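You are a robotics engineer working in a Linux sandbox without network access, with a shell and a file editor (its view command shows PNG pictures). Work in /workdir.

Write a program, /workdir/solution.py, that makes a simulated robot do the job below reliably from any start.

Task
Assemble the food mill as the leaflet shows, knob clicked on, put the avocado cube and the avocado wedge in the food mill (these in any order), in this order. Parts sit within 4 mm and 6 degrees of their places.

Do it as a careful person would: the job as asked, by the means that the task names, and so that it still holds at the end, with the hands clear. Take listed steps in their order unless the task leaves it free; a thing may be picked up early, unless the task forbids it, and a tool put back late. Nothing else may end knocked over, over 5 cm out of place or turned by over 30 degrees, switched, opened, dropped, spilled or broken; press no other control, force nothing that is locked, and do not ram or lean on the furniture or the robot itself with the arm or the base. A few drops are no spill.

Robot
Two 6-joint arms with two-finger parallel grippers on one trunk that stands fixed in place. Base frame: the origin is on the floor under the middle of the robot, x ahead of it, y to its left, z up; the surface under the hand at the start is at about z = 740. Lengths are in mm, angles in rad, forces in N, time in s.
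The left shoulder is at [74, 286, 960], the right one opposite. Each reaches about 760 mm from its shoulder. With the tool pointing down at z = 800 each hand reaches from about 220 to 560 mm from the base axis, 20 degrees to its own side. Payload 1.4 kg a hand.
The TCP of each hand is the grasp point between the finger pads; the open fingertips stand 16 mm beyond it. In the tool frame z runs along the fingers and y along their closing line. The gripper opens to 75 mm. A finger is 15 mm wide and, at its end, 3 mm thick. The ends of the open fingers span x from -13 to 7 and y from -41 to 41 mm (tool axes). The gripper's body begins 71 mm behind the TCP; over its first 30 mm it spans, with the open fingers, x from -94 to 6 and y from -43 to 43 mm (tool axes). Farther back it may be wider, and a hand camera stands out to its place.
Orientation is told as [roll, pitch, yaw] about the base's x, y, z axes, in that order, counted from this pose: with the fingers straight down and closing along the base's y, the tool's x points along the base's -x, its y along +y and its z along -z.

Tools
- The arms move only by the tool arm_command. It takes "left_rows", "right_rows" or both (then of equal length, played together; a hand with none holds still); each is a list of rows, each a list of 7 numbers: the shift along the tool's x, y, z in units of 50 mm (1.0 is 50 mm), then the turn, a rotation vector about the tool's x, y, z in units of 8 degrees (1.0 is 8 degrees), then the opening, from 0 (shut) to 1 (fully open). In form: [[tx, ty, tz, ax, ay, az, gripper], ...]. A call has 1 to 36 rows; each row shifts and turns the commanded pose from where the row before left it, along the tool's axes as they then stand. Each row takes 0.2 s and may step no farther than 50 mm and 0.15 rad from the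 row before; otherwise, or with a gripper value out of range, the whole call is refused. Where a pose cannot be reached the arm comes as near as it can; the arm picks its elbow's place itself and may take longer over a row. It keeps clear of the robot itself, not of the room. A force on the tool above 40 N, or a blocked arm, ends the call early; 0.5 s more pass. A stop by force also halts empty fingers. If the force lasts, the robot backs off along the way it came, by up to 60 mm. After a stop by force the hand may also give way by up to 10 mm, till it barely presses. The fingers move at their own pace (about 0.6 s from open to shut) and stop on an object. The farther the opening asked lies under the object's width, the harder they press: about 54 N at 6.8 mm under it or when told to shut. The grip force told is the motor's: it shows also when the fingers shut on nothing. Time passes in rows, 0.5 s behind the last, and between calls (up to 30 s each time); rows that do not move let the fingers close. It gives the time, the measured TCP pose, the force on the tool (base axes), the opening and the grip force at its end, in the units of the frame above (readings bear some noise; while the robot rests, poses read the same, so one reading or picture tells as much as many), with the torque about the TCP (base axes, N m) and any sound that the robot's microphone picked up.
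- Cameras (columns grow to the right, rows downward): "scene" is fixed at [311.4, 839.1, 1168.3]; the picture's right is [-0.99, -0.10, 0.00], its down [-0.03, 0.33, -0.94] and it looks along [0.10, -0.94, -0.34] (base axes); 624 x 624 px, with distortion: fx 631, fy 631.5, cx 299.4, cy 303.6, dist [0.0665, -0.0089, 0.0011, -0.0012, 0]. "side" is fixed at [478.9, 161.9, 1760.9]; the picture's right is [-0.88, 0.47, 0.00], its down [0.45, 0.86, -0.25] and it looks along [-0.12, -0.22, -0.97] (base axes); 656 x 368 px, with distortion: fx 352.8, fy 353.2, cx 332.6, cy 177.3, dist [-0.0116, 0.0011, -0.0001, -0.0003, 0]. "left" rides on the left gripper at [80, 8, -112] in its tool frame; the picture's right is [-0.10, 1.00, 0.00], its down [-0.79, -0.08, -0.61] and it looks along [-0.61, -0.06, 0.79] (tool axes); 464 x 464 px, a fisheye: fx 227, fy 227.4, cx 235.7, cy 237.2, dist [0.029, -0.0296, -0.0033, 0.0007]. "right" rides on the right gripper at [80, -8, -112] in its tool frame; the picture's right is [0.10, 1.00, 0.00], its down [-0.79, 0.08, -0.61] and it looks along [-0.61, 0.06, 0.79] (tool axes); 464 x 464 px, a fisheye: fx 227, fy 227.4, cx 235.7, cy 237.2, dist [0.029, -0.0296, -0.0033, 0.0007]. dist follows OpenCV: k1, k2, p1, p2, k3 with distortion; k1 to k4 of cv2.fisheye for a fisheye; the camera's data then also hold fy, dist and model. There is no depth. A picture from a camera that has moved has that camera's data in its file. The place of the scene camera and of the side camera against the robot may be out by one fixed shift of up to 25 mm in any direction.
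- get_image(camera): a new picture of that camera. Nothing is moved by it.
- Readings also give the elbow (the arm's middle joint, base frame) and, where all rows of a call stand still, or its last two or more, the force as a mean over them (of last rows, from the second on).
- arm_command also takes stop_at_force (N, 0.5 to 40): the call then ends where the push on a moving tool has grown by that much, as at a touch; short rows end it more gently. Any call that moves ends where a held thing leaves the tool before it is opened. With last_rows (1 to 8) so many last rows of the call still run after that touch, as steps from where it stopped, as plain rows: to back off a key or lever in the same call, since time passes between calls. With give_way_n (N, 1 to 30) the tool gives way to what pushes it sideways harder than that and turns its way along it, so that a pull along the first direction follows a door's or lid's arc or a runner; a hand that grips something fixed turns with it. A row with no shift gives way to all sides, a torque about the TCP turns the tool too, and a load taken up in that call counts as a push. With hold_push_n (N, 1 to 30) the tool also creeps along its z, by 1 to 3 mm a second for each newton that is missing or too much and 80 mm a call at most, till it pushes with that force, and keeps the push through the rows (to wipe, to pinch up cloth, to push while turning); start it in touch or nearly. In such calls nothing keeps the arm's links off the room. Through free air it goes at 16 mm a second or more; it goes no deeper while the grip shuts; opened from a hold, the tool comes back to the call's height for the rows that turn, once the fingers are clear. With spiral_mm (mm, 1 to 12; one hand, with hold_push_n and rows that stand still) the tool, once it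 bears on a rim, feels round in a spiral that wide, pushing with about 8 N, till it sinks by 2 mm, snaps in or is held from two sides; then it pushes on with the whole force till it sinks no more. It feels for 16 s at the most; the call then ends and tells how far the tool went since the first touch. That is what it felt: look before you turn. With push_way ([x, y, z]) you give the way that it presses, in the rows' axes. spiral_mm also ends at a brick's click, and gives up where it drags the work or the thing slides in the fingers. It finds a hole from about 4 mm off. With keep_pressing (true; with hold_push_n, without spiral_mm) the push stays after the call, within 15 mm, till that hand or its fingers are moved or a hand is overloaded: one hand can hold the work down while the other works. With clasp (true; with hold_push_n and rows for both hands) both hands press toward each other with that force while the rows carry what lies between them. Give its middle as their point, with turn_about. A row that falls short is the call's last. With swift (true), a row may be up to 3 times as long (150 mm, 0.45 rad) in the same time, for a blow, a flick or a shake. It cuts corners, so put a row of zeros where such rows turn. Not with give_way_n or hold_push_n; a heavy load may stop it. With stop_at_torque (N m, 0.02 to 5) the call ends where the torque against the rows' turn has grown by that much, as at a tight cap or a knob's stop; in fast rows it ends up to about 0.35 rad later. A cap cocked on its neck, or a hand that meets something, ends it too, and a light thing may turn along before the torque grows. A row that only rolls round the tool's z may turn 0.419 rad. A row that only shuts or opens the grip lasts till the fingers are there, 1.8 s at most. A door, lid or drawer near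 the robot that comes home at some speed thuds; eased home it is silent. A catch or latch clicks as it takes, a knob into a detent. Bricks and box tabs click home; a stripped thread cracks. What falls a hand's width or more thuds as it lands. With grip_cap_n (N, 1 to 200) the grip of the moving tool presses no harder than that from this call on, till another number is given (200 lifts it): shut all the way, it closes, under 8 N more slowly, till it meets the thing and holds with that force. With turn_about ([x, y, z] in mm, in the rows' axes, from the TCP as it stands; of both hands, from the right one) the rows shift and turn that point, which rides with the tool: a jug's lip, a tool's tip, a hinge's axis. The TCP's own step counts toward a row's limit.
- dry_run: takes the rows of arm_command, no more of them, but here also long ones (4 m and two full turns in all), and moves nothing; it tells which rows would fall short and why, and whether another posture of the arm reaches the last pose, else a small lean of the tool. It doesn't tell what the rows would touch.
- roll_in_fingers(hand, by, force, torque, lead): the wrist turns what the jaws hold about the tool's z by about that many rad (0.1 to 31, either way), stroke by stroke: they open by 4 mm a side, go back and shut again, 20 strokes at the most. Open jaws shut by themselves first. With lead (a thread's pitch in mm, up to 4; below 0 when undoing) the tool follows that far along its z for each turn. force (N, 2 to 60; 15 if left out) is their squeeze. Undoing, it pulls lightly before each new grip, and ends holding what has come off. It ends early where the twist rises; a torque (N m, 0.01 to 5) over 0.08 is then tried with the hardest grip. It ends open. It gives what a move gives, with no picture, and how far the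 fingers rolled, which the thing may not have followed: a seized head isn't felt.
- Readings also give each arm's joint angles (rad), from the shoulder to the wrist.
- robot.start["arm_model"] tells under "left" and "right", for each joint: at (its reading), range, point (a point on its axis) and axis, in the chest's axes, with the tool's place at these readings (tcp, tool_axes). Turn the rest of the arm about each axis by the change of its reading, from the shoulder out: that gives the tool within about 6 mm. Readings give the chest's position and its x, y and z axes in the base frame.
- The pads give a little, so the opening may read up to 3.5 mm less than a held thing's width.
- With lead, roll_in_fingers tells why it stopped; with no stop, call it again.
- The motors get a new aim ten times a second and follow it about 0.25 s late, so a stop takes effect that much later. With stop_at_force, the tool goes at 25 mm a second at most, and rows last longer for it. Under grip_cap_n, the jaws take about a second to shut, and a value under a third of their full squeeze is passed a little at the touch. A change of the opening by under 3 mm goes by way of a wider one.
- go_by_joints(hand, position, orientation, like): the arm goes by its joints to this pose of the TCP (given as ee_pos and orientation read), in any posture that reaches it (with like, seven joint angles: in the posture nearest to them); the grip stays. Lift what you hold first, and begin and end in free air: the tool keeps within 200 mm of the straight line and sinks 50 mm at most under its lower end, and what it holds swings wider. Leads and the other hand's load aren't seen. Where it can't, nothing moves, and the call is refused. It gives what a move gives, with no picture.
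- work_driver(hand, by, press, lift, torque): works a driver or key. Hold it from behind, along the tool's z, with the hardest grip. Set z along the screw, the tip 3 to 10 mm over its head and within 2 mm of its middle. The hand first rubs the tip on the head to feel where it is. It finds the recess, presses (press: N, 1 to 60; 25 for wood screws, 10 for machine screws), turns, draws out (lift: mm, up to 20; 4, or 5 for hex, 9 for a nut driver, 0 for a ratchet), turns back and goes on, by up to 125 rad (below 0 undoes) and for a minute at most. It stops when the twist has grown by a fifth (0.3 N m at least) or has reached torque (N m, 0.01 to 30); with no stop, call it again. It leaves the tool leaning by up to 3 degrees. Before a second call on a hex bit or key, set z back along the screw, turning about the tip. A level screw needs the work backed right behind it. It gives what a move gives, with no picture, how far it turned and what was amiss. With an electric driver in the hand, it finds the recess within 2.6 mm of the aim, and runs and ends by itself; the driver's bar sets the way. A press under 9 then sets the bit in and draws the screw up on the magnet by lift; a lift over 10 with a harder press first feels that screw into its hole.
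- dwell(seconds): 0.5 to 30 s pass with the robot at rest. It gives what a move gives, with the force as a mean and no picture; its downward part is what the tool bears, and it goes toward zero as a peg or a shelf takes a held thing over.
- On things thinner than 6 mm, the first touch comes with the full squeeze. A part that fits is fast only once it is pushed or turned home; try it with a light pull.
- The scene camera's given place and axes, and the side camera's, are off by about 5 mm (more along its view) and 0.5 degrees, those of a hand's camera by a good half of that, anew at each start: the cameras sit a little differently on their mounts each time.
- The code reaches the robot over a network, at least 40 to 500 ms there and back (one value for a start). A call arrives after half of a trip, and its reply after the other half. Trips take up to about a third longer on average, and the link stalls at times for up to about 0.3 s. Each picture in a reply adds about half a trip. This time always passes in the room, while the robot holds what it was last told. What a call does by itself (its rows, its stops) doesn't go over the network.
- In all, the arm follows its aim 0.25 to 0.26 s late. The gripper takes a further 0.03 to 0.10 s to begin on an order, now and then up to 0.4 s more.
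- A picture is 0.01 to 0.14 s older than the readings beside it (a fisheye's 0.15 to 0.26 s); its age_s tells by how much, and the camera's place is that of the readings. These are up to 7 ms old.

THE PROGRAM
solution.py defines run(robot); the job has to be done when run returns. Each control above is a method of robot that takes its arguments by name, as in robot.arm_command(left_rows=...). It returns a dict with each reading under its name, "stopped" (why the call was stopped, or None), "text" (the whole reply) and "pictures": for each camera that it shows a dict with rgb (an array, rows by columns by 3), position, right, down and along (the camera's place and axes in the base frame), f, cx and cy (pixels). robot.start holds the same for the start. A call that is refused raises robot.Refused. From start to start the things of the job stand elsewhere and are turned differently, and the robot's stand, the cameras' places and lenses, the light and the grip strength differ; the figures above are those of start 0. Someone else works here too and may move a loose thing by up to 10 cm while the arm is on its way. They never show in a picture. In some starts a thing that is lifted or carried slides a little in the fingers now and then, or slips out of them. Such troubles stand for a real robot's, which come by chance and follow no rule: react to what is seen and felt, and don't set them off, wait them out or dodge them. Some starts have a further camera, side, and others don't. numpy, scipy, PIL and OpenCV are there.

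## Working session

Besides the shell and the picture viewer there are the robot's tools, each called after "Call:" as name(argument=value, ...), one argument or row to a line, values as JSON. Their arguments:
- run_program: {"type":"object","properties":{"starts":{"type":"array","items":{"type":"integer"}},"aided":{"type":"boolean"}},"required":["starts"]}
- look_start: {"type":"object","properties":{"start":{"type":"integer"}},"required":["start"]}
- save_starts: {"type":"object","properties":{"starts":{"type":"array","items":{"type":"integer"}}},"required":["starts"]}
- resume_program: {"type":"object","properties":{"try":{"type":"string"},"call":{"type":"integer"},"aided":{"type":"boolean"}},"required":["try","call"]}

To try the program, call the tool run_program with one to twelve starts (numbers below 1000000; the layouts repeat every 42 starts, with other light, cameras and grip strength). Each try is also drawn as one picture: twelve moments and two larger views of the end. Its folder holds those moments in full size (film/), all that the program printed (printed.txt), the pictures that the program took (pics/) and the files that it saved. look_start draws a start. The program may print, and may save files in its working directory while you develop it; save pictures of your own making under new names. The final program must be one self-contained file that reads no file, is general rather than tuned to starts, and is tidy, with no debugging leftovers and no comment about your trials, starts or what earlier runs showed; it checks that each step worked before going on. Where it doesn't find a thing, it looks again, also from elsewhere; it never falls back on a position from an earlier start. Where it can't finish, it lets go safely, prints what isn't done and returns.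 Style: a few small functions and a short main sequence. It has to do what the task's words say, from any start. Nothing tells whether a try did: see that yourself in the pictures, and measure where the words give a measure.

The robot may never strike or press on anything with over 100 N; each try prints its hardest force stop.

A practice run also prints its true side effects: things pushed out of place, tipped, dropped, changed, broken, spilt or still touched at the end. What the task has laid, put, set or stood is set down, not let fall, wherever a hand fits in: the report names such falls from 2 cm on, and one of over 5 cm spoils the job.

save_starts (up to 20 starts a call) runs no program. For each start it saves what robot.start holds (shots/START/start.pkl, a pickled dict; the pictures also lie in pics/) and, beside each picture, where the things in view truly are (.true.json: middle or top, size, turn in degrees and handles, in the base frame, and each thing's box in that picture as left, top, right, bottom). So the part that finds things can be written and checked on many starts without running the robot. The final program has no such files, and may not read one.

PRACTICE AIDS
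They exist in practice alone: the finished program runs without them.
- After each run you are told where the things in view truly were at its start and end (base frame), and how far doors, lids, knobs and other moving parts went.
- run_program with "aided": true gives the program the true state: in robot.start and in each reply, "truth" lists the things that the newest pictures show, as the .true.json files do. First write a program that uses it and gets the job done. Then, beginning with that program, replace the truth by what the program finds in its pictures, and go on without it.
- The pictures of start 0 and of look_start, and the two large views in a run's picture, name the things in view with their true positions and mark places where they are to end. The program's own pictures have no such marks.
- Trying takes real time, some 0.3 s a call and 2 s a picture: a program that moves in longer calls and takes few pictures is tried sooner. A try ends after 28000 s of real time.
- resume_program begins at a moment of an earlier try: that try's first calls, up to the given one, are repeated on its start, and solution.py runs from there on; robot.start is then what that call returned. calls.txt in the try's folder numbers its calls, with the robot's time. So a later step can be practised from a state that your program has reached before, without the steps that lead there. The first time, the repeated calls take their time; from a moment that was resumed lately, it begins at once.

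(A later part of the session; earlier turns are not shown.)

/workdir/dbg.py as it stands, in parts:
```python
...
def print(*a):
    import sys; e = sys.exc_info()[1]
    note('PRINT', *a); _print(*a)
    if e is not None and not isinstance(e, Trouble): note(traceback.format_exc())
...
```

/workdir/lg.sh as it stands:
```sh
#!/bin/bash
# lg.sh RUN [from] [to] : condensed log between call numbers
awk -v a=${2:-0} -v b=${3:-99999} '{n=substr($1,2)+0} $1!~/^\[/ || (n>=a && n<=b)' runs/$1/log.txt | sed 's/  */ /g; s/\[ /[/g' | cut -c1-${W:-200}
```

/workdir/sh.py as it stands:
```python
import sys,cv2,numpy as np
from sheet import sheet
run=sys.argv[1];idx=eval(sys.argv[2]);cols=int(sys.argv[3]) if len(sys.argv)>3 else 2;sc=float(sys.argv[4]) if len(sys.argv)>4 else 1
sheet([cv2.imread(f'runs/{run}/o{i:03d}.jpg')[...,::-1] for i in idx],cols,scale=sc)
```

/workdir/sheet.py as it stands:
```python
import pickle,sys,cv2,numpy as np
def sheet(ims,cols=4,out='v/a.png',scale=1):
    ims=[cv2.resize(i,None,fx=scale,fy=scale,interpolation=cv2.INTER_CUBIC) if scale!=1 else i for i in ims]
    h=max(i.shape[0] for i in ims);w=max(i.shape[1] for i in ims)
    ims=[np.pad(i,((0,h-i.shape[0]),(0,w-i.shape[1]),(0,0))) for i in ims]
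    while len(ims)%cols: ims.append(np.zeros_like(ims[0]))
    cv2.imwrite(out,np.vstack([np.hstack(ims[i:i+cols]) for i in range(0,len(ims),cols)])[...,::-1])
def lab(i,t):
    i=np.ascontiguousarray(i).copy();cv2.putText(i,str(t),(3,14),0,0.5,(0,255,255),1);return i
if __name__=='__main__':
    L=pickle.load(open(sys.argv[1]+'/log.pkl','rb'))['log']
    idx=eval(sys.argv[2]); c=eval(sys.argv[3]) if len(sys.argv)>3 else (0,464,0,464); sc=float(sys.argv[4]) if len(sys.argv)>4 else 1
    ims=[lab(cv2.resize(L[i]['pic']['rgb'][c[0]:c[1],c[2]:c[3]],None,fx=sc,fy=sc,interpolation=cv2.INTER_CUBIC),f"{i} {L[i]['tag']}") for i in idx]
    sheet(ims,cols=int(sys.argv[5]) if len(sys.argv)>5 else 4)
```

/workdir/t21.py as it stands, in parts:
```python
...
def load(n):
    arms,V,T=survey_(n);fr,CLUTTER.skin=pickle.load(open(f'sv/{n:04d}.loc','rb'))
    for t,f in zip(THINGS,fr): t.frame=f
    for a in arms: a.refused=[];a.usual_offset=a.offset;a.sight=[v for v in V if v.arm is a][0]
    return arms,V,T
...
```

Call:
run_program(
  starts=[33,34,35,36,37,39,40,41],
  aided=true,
)

```text
start 33: the program ran to its end; ended at 669 s after 360 calls; force stops 0; side effects: none; picture: runs/036_start33/film.png
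truly, at the start (base frame, mm): yellow pudding basin middle [386.0, -99.0, 776.0], turned 171.0 degrees; mill hopper middle [354.0, 143.0, 774.0], turned -130.0 degrees; sieve disc middle [532.0, -210.0, 793.0], turned -94.0 degrees; crank paddle middle [408.0, -288.0, 800.0], turned -16.0 degrees; coil spring middle [384.0, -375.0, 762.0], turned -90.0 degrees; lock knob middle [263.0, -115.0, 749.0], turned -2.0 degrees; avocado cube middle [270.0, -285.0, 756.0], turned -99.0 degrees; food mill top [379.0, 172.0, 765.0], turned 140.0 degrees; avocado wedge middle [267.0, -343.0, 756.0], turned -87.0 degrees; blue tasting dish middle [268.0, -314.0, 744.0], turned -93.0 degrees; oak peg board middle [390.0, -312.0, 757.0], turned -106.0 degrees; condensed milk tin middle [297.0, -475.0, 773.0], turned -90.0 degrees; sprinkles jar middle [382.0, -475.0, 777.0], turned -90.0 degrees; chocolate tub middle [507.0, -397.0, 767.0], turned -90.0 degrees; vanilla bottle middle [460.0, -483.0, 781.0], turned -90.0 degrees; wafer box middle [540.0, -483.0, 780.0], turned -90.0 degrees
truly, at the end (base frame, mm): yellow pudding basin middle [386.0, -99.0, 776.0], turned 171.0 degrees; mill hopper middle [366.0, -67.0, 810.0], turned 121.0 degrees; sieve disc middle [384.0, -99.0, 833.0], turned -24.0 degrees; crank paddle middle [391.0, -95.0, 834.0], turned 28.0 degrees; coil spring middle [383.0, -99.0, 865.0], turned -30.0 degrees; lock knob middle [384.0, -99.0, 885.0], turned 10.0 degrees; avocado cube middle [408.0, -116.0, 795.0], turned -163.0 degrees; food mill top [385.0, -99.0, 802.0], turned 31.0 degrees; avocado wedge middle [356.0, -114.0, 807.0], turned -145.0 degrees; condensed milk tin middle [297.0, -475.0, 773.0], turned -90.0 degrees; sprinkles jar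 middle [382.0, -475.0, 777.0], turned -90.0 degrees; blue tasting dish middle [268.0, -314.0, 744.0], turned -93.0 degrees; oak peg board middle [390.0, -312.0, 757.0], turned -106.0 degrees; vanilla bottle middle [460.0, -483.0, 781.0], turned -90.0 degrees; can lid middle [430.0, 520.0, 752.0], turned -90.0 degrees; chocolate tub middle [507.0, -397.0, 767.0], turned -90.0 degrees
truly, parts that move: brown carton left bottom flap turns from 90 (shut) to 0 (open) degrees: 0 at the start, 0 to 0 on the way, 0 at the end
The mill is assembled and both pieces of avocado are in it.

start 34: the program ran to its end; ended at 780 s after 390 calls; force stops 0; side effects: none; picture: runs/036_start34/film.png
truly, at the start (base frame, mm): yellow pudding basin middle [415.0, -40.0, 776.0], turned -90.0 degrees; mill hopper middle [369.0, 173.0, 774.0], turned -169.0 degrees; sieve disc middle [530.0, -218.0, 793.0], turned -89.0 degrees; crank paddle middle [368.0, -144.0, 771.0], turned -144.0 degrees; coil spring middle [311.0, -26.0, 750.0], turned 80.0 degrees; lock knob middle [518.0, -24.0, 749.0], turned -38.0 degrees; avocado cube middle [255.0, -122.0, 756.0], turned -67.0 degrees; food mill top [406.0, 180.0, 765.0], turned 101.0 degrees; avocado wedge middle [283.0, -172.0, 756.0], turned -55.0 degrees; blue tasting dish middle [269.0, -147.0, 744.0], turned -61.0 degrees; oak peg board middle [400.0, -222.0, 757.0], turned -90.0 degrees; condensed milk tin middle [297.0, -425.0, 773.0], turned -90.0 degrees; sprinkles jar middle [382.0, -425.0, 777.0], turned -90.0 degrees; chocolate tub middle [507.0, -347.0, 767.0], turned -90.0 degrees; vanilla bottle middle [460.0, -433.0, 781.0], turned -90.0 degrees; wafer box middle [540.0, -433.0,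 780.0], turned -90.0 degrees
truly, at the end (base frame, mm): yellow pudding basin middle [415.0, -40.0, 776.0], turned -90.0 degrees; mill hopper middle [407.0, -2.0, 810.0], turned 101.0 degrees; sieve disc middle [415.0, -38.0, 833.0], turned -70.0 degrees; crank paddle middle [421.0, -34.0, 834.0], turned 33.0 degrees; coil spring middle [414.0, -38.0, 865.0], turned 46.0 degrees; lock knob middle [415.0, -38.0, 885.0], turned 81.0 degrees; avocado cube middle [392.0, -16.0, 800.0], turned -43.0 degrees; food mill top [415.0, -40.0, 802.0], turned 11.0 degrees; avocado wedge middle [388.0, -57.0, 807.0], turned 39.0 degrees; condensed milk tin middle [297.0, -425.0, 773.0], turned -90.0 degrees; sprinkles jar middle [382.0, -425.0, 777.0], turned -90.0 degrees; vanilla bottle middle [460.0, -433.0, 781.0], turned -90.0 degrees; brown carton left bottom flap middle [310.0, -565.0, 748.0], turned to 0.0 degrees (shut 90.0, open 0.0); chocolate tub middle [507.0, -347.0, 767.0], turned -90.0 degrees; brown carton left wall middle [400.0, -565.0, 748.0], turned to 2.0 degrees (shut 90.0, open 0.0); brown carton front bottom flap middle [306.0, -590.0, 742.0], turned to 0.0 degrees (shut 90.0, open 0.0)
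truly, parts that move: brown carton left bottom flap turns from 90 (shut) to 0 (open) degrees: 0 at the start, 0 to 0 on the way, 0 at the end; brown carton left wall turns from 90 (shut) to 0 (open) degrees: 2 at the start, 2 to 2 on the way, 2 at the end; brown carton front bottom flap turns from 90 (shut) to 0 (open) degrees: 0 at the start, 0 to 0 on the way, 0 at the end; brown carton left top flap turns from 90 (shut) to 0 (open) degrees: 0 at the start, 0 to 0 on the way, 0 at the end
The mill is assembled and both pieces of avocado are in it.

start 35: the program ran to its end; ended at 990 s after 373 calls; force stops 0; side effects: mill hopper is still touched; picture: runs/036_start35/film.png
truly, at the start (base frame, mm): yellow pudding basin middle [495.0, -67.0, 776.0], turned -95.0 degrees; mill hopper middle [443.0, 151.0, 774.0], turned 97.0 degrees; sieve disc middle [643.0, -175.0, 793.0], turned -99.0 degrees; crank paddle middle [473.0, -214.0, 800.0], turned -7.0 degrees; coil spring middle [529.0, -374.0, 750.0], turned 10.0 degrees; lock knob middle [678.0, -45.0, 749.0], turned -163.0 degrees; avocado cube middle [344.0, -284.0, 756.0], turned -104.0 degrees; food mill top [447.0, 114.0, 765.0], turned 7.0 degrees; avocado wedge middle [335.0, -342.0, 756.0], turned -92.0 degrees; blue tasting dish middle [339.0, -313.0, 744.0], turned -98.0 degrees; condensed milk tin middle [397.0, -475.0, 773.0], turned -90.0 degrees; oak peg board middle [459.0, -241.0, 757.0], turned -97.0 degrees; sprinkles jar middle [482.0, -475.0, 777.0], turned -90.0 degrees; vanilla bottle middle [560.0, -483.0, 781.0], turned -90.0 degrees; chocolate tub middle [607.0, -397.0, 767.0], turned -90.0 degrees; can lid middle [530.0, 520.0, 752.0], turned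 -90.0 degrees
truly, at the end (base frame, mm): yellow pudding basin middle [503.0, -81.0, 776.0], turned -89.0 degrees; mill hopper middle [256.0, 126.0, 770.0], turned -60.0 degrees; sieve disc middle [643.0, -175.0, 793.0], turned -99.0 degrees; crank paddle middle [473.0, -214.0, 800.0], turned -7.0 degrees; coil spring middle [529.0, -374.0, 750.0], turned 10.0 degrees; lock knob middle [372.0, -52.0, 749.0], turned -150.0 degrees; avocado cube middle [344.0, -284.0, 756.0], turned -104.0 degrees; food mill top [246.0, 150.0, 799.0], turned 42.0 degrees; avocado wedge middle [335.0, -342.0, 756.0], turned -92.0 degrees; condensed milk tin middle [397.0, -475.0, 773.0], turned -90.0 degrees; blue tasting dish middle [339.0, -313.0, 744.0], turned -98.0 degrees; sprinkles jar middle [482.0, -475.0, 777.0], turned -90.0 degrees; oak peg board middle [459.0, -241.0, 757.0], turned -97.0 degrees; brown carton left bottom flap middle [410.0, -615.0, 748.0], turned to 0.0 degrees (shut 90.0, open 0.0); vanilla bottle middle [560.0, -483.0, 781.0], turned -90.0 degrees; can lid middle [530.0, 520.0, 752.0], turned -90.0 degrees
truly, parts that move: brown carton left bottom flap turns from 90 (shut) to 0 (open) degrees: 0 at the start, 0 to 0 on the way, 0 at the end; brown carton front bottom flap turns from 90 (shut) to 0 (open) degrees: 0 at the start, 0 to 0 on the way, 0 at the end
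Trouble: no grip brings the hopper to its place.
Trouble: the left arm stopped: stopped in row 21 (left hand): the held thing left the tool; the commanded pose is now the measured one.
Trouble: the hopper is not where it was.
Trouble: the hopper is not where it was.
Trouble: the hopper is not where it was.
Trouble: the hopper is not where it was.
Trouble: the hopper is not where it was.
Not done: hopper, disc, paddle, spring, knob, avocado wedge, avocado cube

start 36: the program ran to its end; ended at 697 s after 375 calls; force stops 0; side effects: none; picture: runs/036_start36/film.png
truly, at the start (base frame, mm): yellow pudding basin middle [354.0, 123.0, 776.0], turned 17.0 degrees; mill hopper middle [380.0, 331.0, 774.0], turned -170.0 degrees; sieve disc middle [530.0, -90.0, 793.0], turned -90.0 degrees; crank paddle middle [333.0, -113.0, 771.0], turned -74.0 degrees; coil spring middle [501.0, -201.0, 750.0], turned -89.0 degrees; lock knob middle [533.0, -165.0, 749.0], turned 139.0 degrees; avocado cube middle [274.0, -108.0, 756.0], turned 102.0 degrees; food mill top [417.0, 337.0, 765.0], turned 100.0 degrees; avocado wedge middle [255.0, -53.0, 756.0], turned 114.0 degrees; blue tasting dish middle [264.0, -80.0, 744.0], turned 108.0 degrees; oak peg board middle [415.0, -120.0, 757.0], turned -87.0 degrees; condensed milk tin middle [297.0, -325.0, 773.0], turned -90.0 degrees; sprinkles jar middle [382.0, -325.0, 777.0], turned -90.0 degrees; chocolate tub middle [507.0, -247.0, 767.0], turned -90.0 degrees; vanilla bottle middle [460.0, -333.0, 781.0], turned -90.0 degrees
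truly, at the end (base frame, mm): yellow pudding basin middle [354.0, 123.0, 776.0], turned 17.0 degrees; mill hopper middle [343.0, 158.0, 810.0], turned 108.0 degrees; sieve disc middle [354.0, 123.0, 833.0], turned -51.0 degrees; crank paddle middle [362.0, 123.0, 834.0], turned 1.0 degrees; coil spring middle [354.0, 124.0, 865.0], turned -18.0 degrees; lock knob middle [354.0, 123.0, 885.0], turned 158.0 degrees; avocado cube middle [373.0, 106.0, 795.0], turned 136.0 degrees; food mill top [354.0, 122.0, 802.0], turned 18.0 degrees; avocado wedge middle [323.0, 121.0, 807.0], turned -174.0 degrees; condensed milk tin middle [297.0, -325.0, 773.0], turned -90.0 degrees; sprinkles jar middle [382.0, -325.0, 777.0], turned -90.0 degrees; brown carton left bottom flap middle [310.0, -465.0, 748.0], turned to 0.0 degrees (shut 90.0, open 0.0); brown carton front bottom flap middle [306.0, -490.0, 742.0], turned to 0.0 degrees (shut 90.0, open 0.0); brown carton left wall middle [400.0, -465.0, 748.0], turned to 2.0 degrees (shut 90.0, open 0.0); vanilla bottle middle [460.0, -333.0, 781.0], turned -90.0 degrees; brown carton middle [400.0, -490.0, 742.0], turned -90.0 degrees
truly, parts that move: brown carton left bottom flap turns from 90 (shut) to 0 (open) degrees: 0 at the start, 0 to 0 on the way, 0 at the end; brown carton front bottom flap turns from 90 (shut) to 0 (open) degrees: 0 at the start, 0 to 0 on the way, 0 at the end; brown carton left wall turns from 90 (shut) to 0 (open) degrees: 2 at the start, 2 to 2 on the way, 2 at the end; brown carton left top flap turns from 90 (shut) to 0 (open) degrees: 0 at the start, 0 to 0 on the way, 0 at the end; brown carton front top flap turns from 90 (shut) to 0 (open) degrees: 0 at the start, 0 to 0 on the way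, 0 at the end
The mill is assembled and both pieces of avocado are in it.

start 37: the program ran to its end; ended at 713 s after 362 calls; force stops 0; side effects: none; picture: runs/036_start37/film.png
truly, at the start (base frame, mm): yellow pudding basin middle [370.0, -73.0, 776.0], turned -86.0 degrees; mill hopper middle [328.0, 148.0, 774.0], turned 99.0 degrees; sieve disc middle [540.0, -292.0, 793.0], turned -92.0 degrees; crank paddle middle [446.0, -247.0, 773.0], turned 69.0 degrees; coil spring middle [553.0, -113.0, 750.0], turned 164.0 degrees; lock knob middle [516.0, -117.0, 749.0], turned -167.0 degrees; avocado cube middle [241.0, -264.0, 756.0], turned -94.0 degrees; food mill top [334.0, 110.0, 765.0], turned 9.0 degrees; avocado wedge middle [243.0, -322.0, 756.0], turned -82.0 degrees; blue tasting dish middle [242.0, -293.0, 744.0], turned -88.0 degrees; oak peg board middle [395.0, -269.0, 757.0], turned -93.0 degrees; condensed milk tin middle [297.0, -475.0, 773.0], turned -90.0 degrees; sprinkles jar middle [382.0, -475.0, 777.0], turned -90.0 degrees; chocolate tub middle [507.0, -397.0, 767.0], turned -90.0 degrees; vanilla bottle middle [460.0, -483.0, 781.0], turned -90.0 degrees; wafer box middle [540.0, -483.0, 780.0], turned -90.0 degrees
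truly, at the end (base frame, mm): yellow pudding basin middle [370.0, -73.0, 776.0], turned -86.0 degrees; mill hopper middle [346.0, -44.0, 810.0], turned 130.0 degrees; sieve disc middle [371.0, -72.0, 833.0], turned -105.0 degrees; crank paddle middle [378.0, -69.0, 834.0], turned 19.0 degrees; coil spring middle [371.0, -72.0, 865.0], turned 122.0 degrees; lock knob middle [371.0, -72.0, 885.0], turned 149.0 degrees; avocado cube middle [359.0, -110.0, 817.0], turned -4.0 degrees; food mill top [370.0, -73.0, 802.0], turned 40.0 degrees; avocado wedge middle [340.0, -77.0, 806.0], turned 25.0 degrees; condensed milk tin middle [297.0, -475.0, 773.0], turned -90.0 degrees; sprinkles jar middle [382.0, -475.0, 777.0], turned -90.0 degrees; blue tasting dish middle [242.0, -292.0, 744.0], turned -88.0 degrees; vanilla bottle middle [460.0, -483.0, 781.0], turned -90.0 degrees; oak peg board middle [395.0, -269.0, 757.0], turned -93.0 degrees; can lid middle [430.0, 520.0, 752.0], turned -90.0 degrees; chocolate tub middle [507.0, -397.0, 767.0], turned -90.0 degrees
truly, parts that move: brown carton left bottom flap turns from 90 (shut) to 0 (open) degrees: 0 at the start, 0 to 0 on the way, 0 at the end
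The mill is assembled and both pieces of avocado are in it.

start 39: the program ran to its end; ended at 203 s after 95 calls; force stops 0; side effects: mill hopper is still touched; picture: runs/036_start39/film.png
truly, at the start (base frame, mm): yellow pudding basin middle [423.0, 31.0, 776.0], turned -169.0 degrees; mill hopper middle [331.0, 226.0, 774.0], turned 171.0 degrees; sieve disc middle [488.0, -143.0, 793.0], turned -98.0 degrees; crank paddle middle [252.0, -243.0, 767.0], turned 79.0 degrees; coil spring middle [467.0, -222.0, 750.0], turned -95.0 degrees; lock knob middle [304.0, -25.0, 749.0], turned -125.0 degrees; avocado cube middle [226.0, 65.0, 756.0], turned -109.0 degrees; food mill top [369.0, 220.0, 765.0], turned 81.0 degrees; avocado wedge middle [213.0, 8.0, 756.0], turned -97.0 degrees; oak peg board middle [350.0, -172.0, 757.0], turned -90.0 degrees; blue tasting dish middle [220.0, 36.0, 744.0], turned -103.0 degrees; chocolate tub middle [457.0, -297.0, 767.0], turned -90.0 degrees; sprinkles jar middle [332.0, -375.0, 777.0], turned -90.0 degrees; condensed milk tin middle [247.0, -375.0, 773.0], turned -90.0 degrees; vanilla bottle middle [410.0, -383.0, 781.0], turned -90.0 degrees; wafer box middle [490.0, -383.0, 780.0], turned -90.0 degrees
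truly, at the end (base frame, mm): yellow pudding basin middle [423.0, 31.0, 776.0], turned -170.0 degrees; mill hopper middle [412.0, 89.0, 884.0], turned 107.0 degrees; sieve disc middle [488.0, -143.0, 793.0], turned -98.0 degrees; crank paddle middle [252.0, -243.0, 767.0], turned 79.0 degrees; coil spring middle [467.0, -222.0, 750.0], turned -95.0 degrees; lock knob middle [304.0, -25.0, 749.0], turned -125.0 degrees; avocado cube middle [226.0, 65.0, 756.0], turned -109.0 degrees; food mill top [422.0, 58.0, 862.0], turned 16.0 degrees; avocado wedge middle [213.0, 8.0, 756.0], turned -97.0 degrees; oak peg board middle [350.0, -172.0, 757.0], turned -90.0 degrees; blue tasting dish middle [220.0, 36.0, 744.0], turned -103.0 degrees; chocolate tub middle [457.0, -297.0, 767.0], turned -90.0 degrees; food mill leaflet middle [699.0, -26.0, 873.0], turned -85.0 degrees; sprinkles jar middle [332.0, -375.0, 777.0], turned -90.0 degrees; vanilla bottle middle [410.0, -383.0, 781.0], turned -90.0 degrees; condensed milk tin middle [247.0, -375.0, 773.0], turned -90.0 degrees
truly, parts that move: brown carton left bottom flap turns from 90 (shut) to 0 (open) degrees: 0 at the start, 0 to 0 on the way, 0 at the end; brown carton left wall turns from 90 (shut) to 0 (open) degrees: 2 at the start, 2 to 2 on the way, 2 at the end; brown carton front bottom flap turns from 90 (shut) to 0 (open) degrees: 0 at the start, 0 to 0 on the way, 0 at the end; brown carton left top flap turns from 90 (shut) to 0 (open) degrees: 0 at the start, 0 to 0 on the way, 0 at the end; brown carton front top flap turns from 90 (shut) to 0 (open) degrees: 0 at the start, 0 to 0 on the way, 0 at the end
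Trouble: the left arm stopped: out of reach.
Trouble: the left arm stopped: out of reach.
Trouble: the left arm stopped: out of reach.
Trouble: the left arm stopped: out of reach.
Trouble: the left arm stopped: out of reach.
Trouble: the left arm stopped: out of reach.
Trouble: the left arm stopped: out of reach.
Not done: hopper, disc, paddle, spring, knob, avocado wedge, avocado cube

start 40: the program ran to its end; ended at 881 s after 437 calls; force stops 0; side effects: none; picture: runs/036_start40/film.png
truly, at the start (base frame, mm): yellow pudding basin middle [415.0, -90.0, 776.0], turned -90.0 degrees; mill hopper middle [409.0, 80.0, 774.0], turned -180.0 degrees; sieve disc middle [539.0, -288.0, 793.0], turned -168.0 degrees; crank paddle middle [374.0, -263.0, 800.0], turned -2.0 degrees; coil spring middle [309.0, -66.0, 750.0], turned -158.0 degrees; lock knob middle [522.0, -87.0, 749.0], turned 134.0 degrees; avocado cube middle [281.0, -128.0, 756.0], turned 110.0 degrees; food mill top [447.0, 80.0, 765.0], turned 90.0 degrees; avocado wedge middle [256.0, -76.0, 756.0], turned 122.0 degrees; oak peg board middle [363.0, -291.0, 757.0], turned -92.0 degrees; blue tasting dish middle [268.0, -102.0, 744.0], turned 116.0 degrees; condensed milk tin middle [297.0, -475.0, 773.0], turned -90.0 degrees; sprinkles jar middle [382.0, -475.0, 777.0], turned -90.0 degrees; chocolate tub middle [507.0, -397.0, 767.0], turned -90.0 degrees; vanilla bottle middle [460.0, -483.0, 781.0], turned -90.0 degrees; wafer box middle [540.0, -483.0, 780.0], turned -90.0 degrees
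truly, at the end (base frame, mm): yellow pudding basin middle [415.0, -90.0, 776.0], turned -90.0 degrees; mill hopper middle [414.0, -53.0, 810.0], turned 91.0 degrees; sieve disc middle [415.0, -90.0, 833.0], turned -169.0 degrees; crank paddle middle [421.0, -85.0, 834.0], turned 41.0 degrees; coil spring middle [415.0, -90.0, 865.0], turned -130.0 degrees; lock knob middle [415.0, -90.0, 885.0], turned -18.0 degrees; avocado cube middle [386.0, -118.0, 811.0], turned 52.0 degrees; food mill top [414.0, -91.0, 802.0], turned 1.0 degrees; avocado wedge middle [387.0, -80.0, 802.0], turned 167.0 degrees; condensed milk tin middle [297.0, -475.0, 773.0], turned -90.0 degrees; sprinkles jar middle [382.0, -475.0, 777.0], turned -90.0 degrees; oak peg board middle [362.0, -291.0, 757.0], turned -91.0 degrees; vanilla bottle middle [460.0, -483.0, 781.0], turned -90.0 degrees; can lid middle [430.0, 520.0, 752.0], turned -90.0 degrees; chocolate tub middle [507.0, -397.0, 767.0], turned -90.0 degrees; churn bridge middle [505.0, 433.0, 759.0], turned 0.0 degrees
truly, parts that move: brown carton left bottom flap turns from 90 (shut) to 0 (open) degrees: 0 at the start, 0 to 0 on the way, 0 at the end; brown carton left wall turns from 90 (shut) to 0 (open) degrees: 2 at the start, 2 to 2 on the way, 2 at the end; brown carton left top flap turns from 90 (shut) to 0 (open) degrees: 0 at the start, 0 to 0 on the way, 0 at the end
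Trouble: the disc is not where it was.
The mill is assembled and both pieces of avocado are in it.

start 41: the program ran to its end; ended at 662 s after 378 calls; force stops 0; side effects: none; picture: runs/036_start41/film.png
truly, at the start (base frame, mm): yellow pudding basin middle [491.0, -19.0, 776.0], turned -90.0 degrees; mill hopper middle [396.0, 234.0, 774.0], turned -127.0 degrees; sieve disc middle [587.0, -159.0, 793.0], turned -97.0 degrees; crank paddle middle [454.0, -184.0, 800.0], turned 1.0 degrees; coil spring middle [497.0, -357.0, 750.0], turned -21.0 degrees; lock knob middle [298.0, -114.0, 749.0], turned 95.0 degrees; avocado cube middle [332.0, -285.0, 756.0], turned 81.0 degrees; food mill top [418.0, 265.0, 765.0], turned 143.0 degrees; avocado wedge middle [335.0, -227.0, 756.0], turned 93.0 degrees; blue tasting dish middle [334.0, -256.0, 744.0], turned 87.0 degrees; oak peg board middle [444.0, -212.0, 757.0], turned -89.0 degrees; condensed milk tin middle [347.0, -425.0, 773.0], turned -90.0 degrees; sprinkles jar middle [432.0, -425.0, 777.0], turned -90.0 degrees; chocolate tub middle [557.0, -347.0, 767.0], turned -90.0 degrees; vanilla bottle middle [510.0, -433.0, 781.0], turned -90.0 degrees; wafer box middle [590.0, -433.0, 780.0], turned -90.0 degrees
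truly, at the end (base frame, mm): yellow pudding basin middle [491.0, -19.0, 776.0], turned -90.0 degrees; mill hopper middle [456.0, -7.0, 810.0], turned 161.0 degrees; sieve disc middle [492.0, -18.0, 833.0], turned -78.0 degrees; crank paddle middle [497.0, -13.0, 834.0], turned 41.0 degrees; coil spring middle [491.0, -18.0, 865.0], turned 29.0 degrees; lock knob middle [492.0, -18.0, 885.0], turned 37.0 degrees; avocado cube middle [467.0, -4.0, 801.0], turned 65.0 degrees; food mill top [492.0, -20.0, 802.0], turned 71.0 degrees; avocado wedge middle [486.0, -49.0, 811.0], turned 76.0 degrees; condensed milk tin middle [347.0, -425.0, 773.0], turned -90.0 degrees; sprinkles jar middle [432.0, -425.0, 777.0], turned -90.0 degrees; blue tasting dish middle [334.0, -256.0, 744.0], turned 87.0 degrees; brown carton left bottom flap middle [360.0, -565.0, 748.0], turned to 0.0 degrees (shut 90.0, open 0.0); vanilla bottle middle [510.0, -433.0, 781.0], turned -90.0 degrees; brown carton front bottom flap middle [356.0, -590.0, 742.0], turned to 0.0 degrees (shut 90.0, open 0.0); oak peg board middle [442.0, -212.0, 757.0], turned -88.0 degrees
truly, parts that move: brown carton left bottom flap turns from 90 (shut) to 0 (open) degrees: 0 at the start, 0 to 0 on the way, 0 at the end; brown carton front bottom flap turns from 90 (shut) to 0 (open) degrees: 0 at the start, 0 to 0 on the way, 0 at the end; brown carton left wall turns from 90 (shut) to 0 (open) degrees: 2 at the start, 2 to 2 on the way, 2 at the end; brown carton left top flap turns from 90 (shut) to 0 (open) degrees: 0 at the start, 0 to 0 on the way, 0 at the end
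The mill is assembled and both pieces of avocado are in it.
```

```bash
cd /workdir; W=200 ./lg.sh 036_start39 44 95 | cut -c1-260 | head -60; python3 - <<'E'
import pickle
f=open('runs/036_start39/rec.pk','rb')
n=0
while True:
    try: r=pickle.load(f)
    except EOFError: break
    if 'reach' in r[3]['text'] and n<3: n+=1;print(r[0],r[1],len(r[2].get('left_rows',[])),[l[:400] for l in r[3]['text'].split('\n') if 'reach' in l], r[3]['left_joint angles'])
E
```

```text
[44 98s] fingers 75.1 0.0N
[44 98s] find basin 0.68 [424.7 50.7 774.6] t0 T[423. 31. 776.] y-169 t0
[44 98s] find hopper 0.70 [320. 240.2 775.9] t0 T[331. 226. 774.] y171 t0
[44 98s] find disc 0.75 [499.9 -119.7 794.3] t0 T[488. -143. 793.] y-98 t0
[44 98s] find paddle 0.60 [269.2 -234.7 768.2] t56 T[252. -243. 767.] y79 t57
[44 98s] find dish 0.78 [220.5 43.2 743.4] t0 T[220. 36. 744.] y-103 t0
[44 98s] find board 0.58 [367.1 -157.6 755.3] t0 T[350. -172. 757.] y-90 t0
[44 98s] find avocado wedge 0.80 [216.2 14.5 754.4] t0 T[213. 8. 756.] y-97 t0
[44 98s] find avocado cube 0.80 [225.1 72.1 755.4] t0 T[226. 65. 756.] y-109 t0
[44 98s] find knob 0.82 [308.9 -12.6 747.9] t0 T[304. -25. 749.] y-125 t0
[44 98s] find spring 0.62 [484.9 -200. 749.2] t0 T[467. -222. 750.] y-95 t0
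[44 98s] knob tilt 0 0.00 -0.14
[44 98s] ==== DO hopper
[44 98s] GRIP hopper left h-5 p10 q[0.3 -0. 2.6 0.4 1.6 0.2] 0.5
[46 131s] approach True left [251.6 246.3 805.2] off [1.9 -0.9 3.8] trunk 20
[47 131s] best_move hopper [0. 0. 0.] 0deg
[47 131s] o1 hopper moved [-0.2 -0.3 -1.3] drift tilt0.1 z740.5 hop0.64(568) T[331. 226. 774.] y171 t0
[48 134s] shift [-0.3 0.3 -1.4] z844.6 lag[1.5 -0.5 1.9] F[0.2 0.6 2.1] w37.1
[49 136s] shift [-1.1 -0.8 -0.3] z825.7 lag[0.3 -1.4 1.5] F[0.3 0.8 0.9] w37.1
[50 136s] o2 hopper moved [0.1 -0.3 -0.2] drift [-0. -0.3 0. ] tilt0.3 z740.2 hop0.66(567)/0.64(334) T[331. 226. 774.] y171 t0
[51 138s] shift [1.1 -0.2 1. ] z812.9 lag[1.2 -1.7 2. ] F[-0.6 0. 1.4] w37.1
[52 140s] shift [-1.9 1.2 -1.7] z802.2 lag[-0.5 -0.1 0.1] F[-0.7 -0.2 1.8] w37.1
[53 140s] o3 hopper moved [-0.2 0.4 0.2] drift [-0.1 0.4 0. ] [0. 0.4 -0. ] tilt0.4 z740.3 hop0.68(567)/0.66(334)/0.59(300) T[331. 226. 774.] y171 t0
[54 142s] fingers 21.8 55.1N
[55 144s] shift [-7.4 2.3 -4.1] z808.1 lag[-7.9 2.4 -4.5] F[-0.8 0.1 -4.6] w21.8
[56 145s] shift [3. -1.2 1.4] z819.5 lag[-5. 0.9 -2.9] F[-0. 0. -3.5] w21.4
[57 147s] shift [-2.7 1.2 -1.7] z827.8 lag[-7.6 2.4 -4.8] F[-0.2 0. -4.1] w21.4
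[57 147s] GOAL mill [424.7 50.7 777.1] h-70 p10 q[0.5 0.5 1.8 0.7 1.4 -0.8] 0.3
[59 154s] approach True left [387.5 152.8 838.4] off [-1.8 3.7 -1.4] trunk 165
[61 160s] WATCHER [365.9 -31. 919.3] q[0.5 0.1 2.7 -0.8 1.4 0.9] room 33
[63 160s] best_move basin [0. 0. 0.] 0deg
[63 160s] best_move hopper [0.4 -1.1 0.9] 6deg
[63 160s] o4 hopper moved [0.6 -0.1 0.8] drift [-0.2 0.6 -0.5] [-1.8 -0.5 0.6] tilt5.3 rel[1.7 2.9 90.4] hop0.25(223)/0.17(639) bas0.32(185)/0.65(294) T[409. 81. 843.] y107 t0
[64 166s] shift [5.1 -2.4 -10.5] z916.5 lag[0.8 -0.4 -4.5] F[-5.1 4.4 -3.6] w21.4
[65 167s] shift [1.8 -1.1 -1.6] z914.4 lag[2.1 -1.4 -5.4] F[2.7 -1.8 -1.4] w21.4
[67 167s] o5 hopper moved [-0.6 -0.8 0.5] drift [-0.4 -0.7 -0.1] [-0. -0. -0.2] tilt14.8 rel[-4.7 11. 81.7] hop0.29(226)/0.15(681) bas0.13(88)/0.60(264) T[409. 81. 850.] y106 t21
[68 169s] shift [-0.3 -2.7 1.2] z911.3 lag[1.2 -3. -4.1] F[4.1 -3. -0. ] w21.4
[69 170s] shift [0.3 -1.9 3.5] z909.6 lag[1.6 -5. -0.3] F[3.3 -3.7 0.5] w21.4
[71 170s] o6 hopper moved [-0.8 -2.2 -0.4] drift [-1. -0.6 -1.4] [-0. 0.1 0.1] tilt12.2 rel[-4.1 6.5 78.5] hop0.31(224)/0.13(685) bas0.12(95)/0.62(262) T[409. 78. 846.] y106 t20
[72 174s] shift [7. -2.1 -7.4] z935.7 lag[7.6 -6.4 -6.8] F[-4.4 3.7 -4.5] w21.4
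[73 175s] shift [-1.9 1.4 0.4] z928.5 lag[5.7 -4.4 -7.1] F[1.1 -0.1 -2.8] w21.4
[74 176s] shift [-3.5 1.6 3.5] z920.6 lag[2.4 -2.8 -3.9] F[3.7 -3.8 1.1] w21.4
[76 176s] o7 hopper moved [-1.1 0.8 -0.2] drift [-0.8 1. -0.3] [-0. 0.1 0. ] tilt15.7 rel[-11.2 16.8 85.2] hop0.32(221)/0.15(679) bas0.15(58)/0.65(268) T[405. 88. 855.] y106 t24
[77 179s] shift [-1.5 -0.4 4.6] z915.9 lag[0.2 -2.4 0.6] F[1.2 -1.8 1.8] w21.4
[78 180s] shift [-0.1 -3.3 0.8] z908.2 lag[-0.1 -5.9 1.8] F[0. -1.4 0.5] w21.4
[80 180s] o8 hopper moved [-0.4 0.1 1.2] drift [-0.8 0.7 0.1] [0. -0. -0.] tilt13.0 rel[-4.8 7.4 77.3] hop0.34(218)/0.14(688) bas0.13(81)/0.62(255) T[409. 77. 845.] y106 t21
[81 183s] TEXT left hand out of reach, approached as far as the arm can: row 5 (row 5: joint 4 at its end (1 is at the shoulder); short by 3.0 mm and 0.0 rad)
[81 183s] PRINT Trouble: the left arm stopped: out of reach.
[83 186s] TEXT left hand out of reach, approached as far as the arm can: row 2 (row 2: joint 4 at its end (1 is at the shoulder); short by 6.0 mm and 0.0 rad)
[83 186s] PRINT Trouble: the left arm stopped: out of reach.
[85 189s] TEXT left hand out of reach, approached as far as the arm can: row 2 (row 2: joint 4 at its end (1 is at the shoulder); short by 5.0 mm and 0.0 rad)
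[85 189s] PRINT Trouble: the left arm stopped: out of reach.
[87 192s] TEXT left hand out of reach, approached as far as the arm can: row 2 (row 2: joint 4 at its end (1 is at the shoulder); short by 5.0 mm and 0.0 rad)
[87 192s] PRINT Trouble: the left arm stopped: out of reach.
[89 194s] TEXT left hand out of reach, approached as far as the arm can: row 3 (row 3: joint 4 at its end (1 is at the shoulder); short by 6.0 mm and 0.0 rad)
[89 194s] PRINT Trouble: the left arm stopped: out of reach.
[91 198s] TEXT left hand out of reach, approached as far as the arm can: row 3 (row 3: joint 4 at its end (1 is at the shoulder); short by 5.0 mm and 0.0 rad)
[91 198s] PRINT Trouble: the left arm stopped: out of reach.
[93 200s] TEXT left hand out of reach, approached as far as the arm can: row 3 (row 3: joint 4 at its end (1 is at the shoulder); short by 4.0 mm and 0.0 rad)
[93 200s] PRINT Trouble: the left arm stopped: out of reach.Traceback (most recent call last):
  File "<stdin>", line 7, in <module>
KeyError: 'left_joint angles'
```

```bash
cd /workdir; W=220 ./lg.sh 036_start35 0 200 | grep -v -E 'find (disc|paddle|dish|board|knob|spring|avo)|knob tilt' | head -110
```

```text
[3 6s] fingers 74.9 0.0N
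[7 13s] fingers 75.0 0.0N
[26 52s] fingers 74.9 0.1N
[44 91s] fingers 75.0 0.1N
[44 91s] find basin 0.80 [489.2 -62.1 774.6] t0 T[495. -67. 776.] y-95 t0
[44 91s] find hopper 0.71 [435.3 155.8 775.1] t0 T[443. 151. 774.] y97 t0
[44 91s] ==== DO hopper
[44 91s] PRINT Trouble: no grip brings the hopper to its place.
[47 126s] fingers 74.9 0.2N
[51 132s] fingers 75.0 0.2N
[70 172s] fingers 74.9 0.2N
[88 211s] fingers 75.0 0.1N
[88 211s] find basin 0.78 [489.1 -62.2 774.7] t0 T[495. -67. 776.] y-95 t0
[88 211s] find hopper 0.73 [435.1 156.2 775.3] t0 T[443. 151. 774.] y97 t0
[88 211s] ==== DO hopper
[88 211s] GRIP hopper left h-83 p30 q[0.1 0.5 1.9 0.6 1.1 -1.3] 0.5
[90 246s] approach True left [426.1 225. 802.9] off [2. 2.3 4.2] trunk 196
[91 246s] best_move hopper [1.2 0.6 -0.7] 0deg
[91 246s] o1 hopper moved [-0.4 -0.8 -0.8] drift tilt0.1 z739.7 hop0.69(633) T[443. 151. 774.] y97 t0
[92 249s] shift [-1.5 -1.4 -0.1] z843.3 lag[0.8 1.3 4. ] F[-0.1 0.7 1.3] w37.0
[93 250s] shift [0.5 -1. -0.3] z823.1 lag[1.4 0.3 3.7] F[-0.2 0.2 0.9] w37.0
[94 250s] o2 hopper moved [-0.6 0.3 0.2] drift [-0.5 0.2 0.1] tilt0.2 z739.8 hop0.69(631)/0.58(484) T[443. 151. 774.] y97 t0
[95 252s] shift [0.2 -1.6 0.1] z809.7 lag[1.4 -0.8 3.6] F[0.5 0.1 1.5] w37.0
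[96 254s] shift [-1. 0. -1.5] z800.1 lag[0.5 -0.7 2. ] F[0.2 -0.4 0.6] w37.0
[97 254s] o3 hopper moved [0.1 0.3 0.1] drift [0.1 0.3 0.1] [0.1 0. -0. ] tilt0.2 z740.0 hop0.69(632)/0.58(485)/0.49(368) T[443. 151. 774.] y97 t0
[98 256s] fingers 21.5 50.0N
[99 258s] shift [-3.7 0.7 -7.5] z802.5 lag[-2.5 0.2 -5.7] F[0.5 -0.6 -3.2] w21.5
[100 259s] shift [-4.6 2.1 -3.2] z809.3 lag[-7.1 2.4 -9.1] F[-0.5 -0.5 -3.9] w21.5
[101 260s] shift [3.9 0.2 4.3] z823.6 lag[-3.2 2.5 -4.7] F[0.1 -0.1 -2.7] w21.0
[101 260s] GOAL mill [489.1 -62.2 777.2] h-40 p30 q[0.7 0.5 1.8 0.3 1.6 0. ] 0.1
[103 265s] MOVED yellow pudding basin [8. -14. 0.]
[103 265s] STOPPED stopped in row 21 (left hand): the held thing left the tool; the commanded pose is now the measured one
[103 265s] TEXT stopped in row 21 (left hand): the held thing left the tool; the commanded pose is now the measured one
[103 265s] PRINT Trouble: the left arm stopped: stopped in row 21 (left hand): the held thing left the tool; the commanded pose is now the measured one.
[106 271s] fingers 75.0 0.0N
[110 280s] fingers 74.8 0.1N
[129 320s] fingers 74.8 0.1N
[147 360s] fingers 75.0 0.1N
[147 360s] find basin 0.81 [497.3 -76.2 774.7] t0 T[503. -81. 776.] y-89 t0
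[147 360s] find hopper 0.15 NONE T[256. 127. 772.] y-59 t139
[147 360s] ==== DO hopper
[147 360s] GRIP hopper left h-43 p59 q[0.7 0.2 2.3 -0.4 1.6 -0. ] 0.6
[149 394s] approach True left [409.5 14.6 896.1] off [-0.8 2.3 4.1] trunk 120
[150 394s] best_move hopper [0.1 -1.6 3. ] 0deg
[150 394s] o4 hopper moved [1.2 -1.6 -0.5] drift tilt0.7 z838.2 hop0.18(620) T[256. 127. 771.] y-59 t139
[150 394s] PRINT Trouble: the hopper is not where it was.
[153 400s] fingers 75.0 0.1N
[157 409s] fingers 74.7 0.0N
[176 449s] fingers 74.7 0.1N
[194 489s] fingers 75.0 0.2N
[194 489s] find basin 0.81 [497.3 -76.2 774.7] t0 T[503. -81. 776.] y-89 t0
[194 489s] find hopper 0.16 NONE T[256. 126. 771.] y-60 t140
[194 489s] ==== DO hopper
[194 489s] GRIP hopper left h-42 p29 q[0.7 0.4 1.6 0.5 1.5 -0.1] 1.2
[196 523s] approach True left [412.8 14.1 900.8] off [0.4 0.3 0.5] trunk 167
[197 523s] best_move hopper [4.7 -3.2 7.1] 0deg
[197 523s] o5 hopper moved [0.1 0.5 0.7] drift tilt0.6 z846.0 hop0.14(594) T[256. 126. 771.] y-60 t140
[197 523s] PRINT Trouble: the hopper is not where it was.
[200 530s] fingers 75.0 0.0N
```

```bash
cd /workdir; python3 sh.py 036_start39 [3,4,5,8] 2 0.8; cp v/a.png v/b.png; python3 - <<'E'
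import cv2,glob,numpy as np
fs=sorted(glob.glob('runs/036_start35/film/*'));print(fs)
E
```

```text
['runs/036_start35/film/00_0s.png', 'runs/036_start35/film/01_26s.png', 'runs/036_start35/film/02_58s.png', 'runs/036_start35/film/03_122s.png', 'runs/036_start35/film/04_158s.png', 'runs/036_start35/film/05_204s.png', 'runs/036_start35/film/06_287s.png', 'runs/036_start35/film/07_390s.png', 'runs/036_start35/film/08_487s.png', 'runs/036_start35/film/09_649s.png', 'runs/036_start35/film/10_822s.png', 'runs/036_start35/film/11_990s.png']
```

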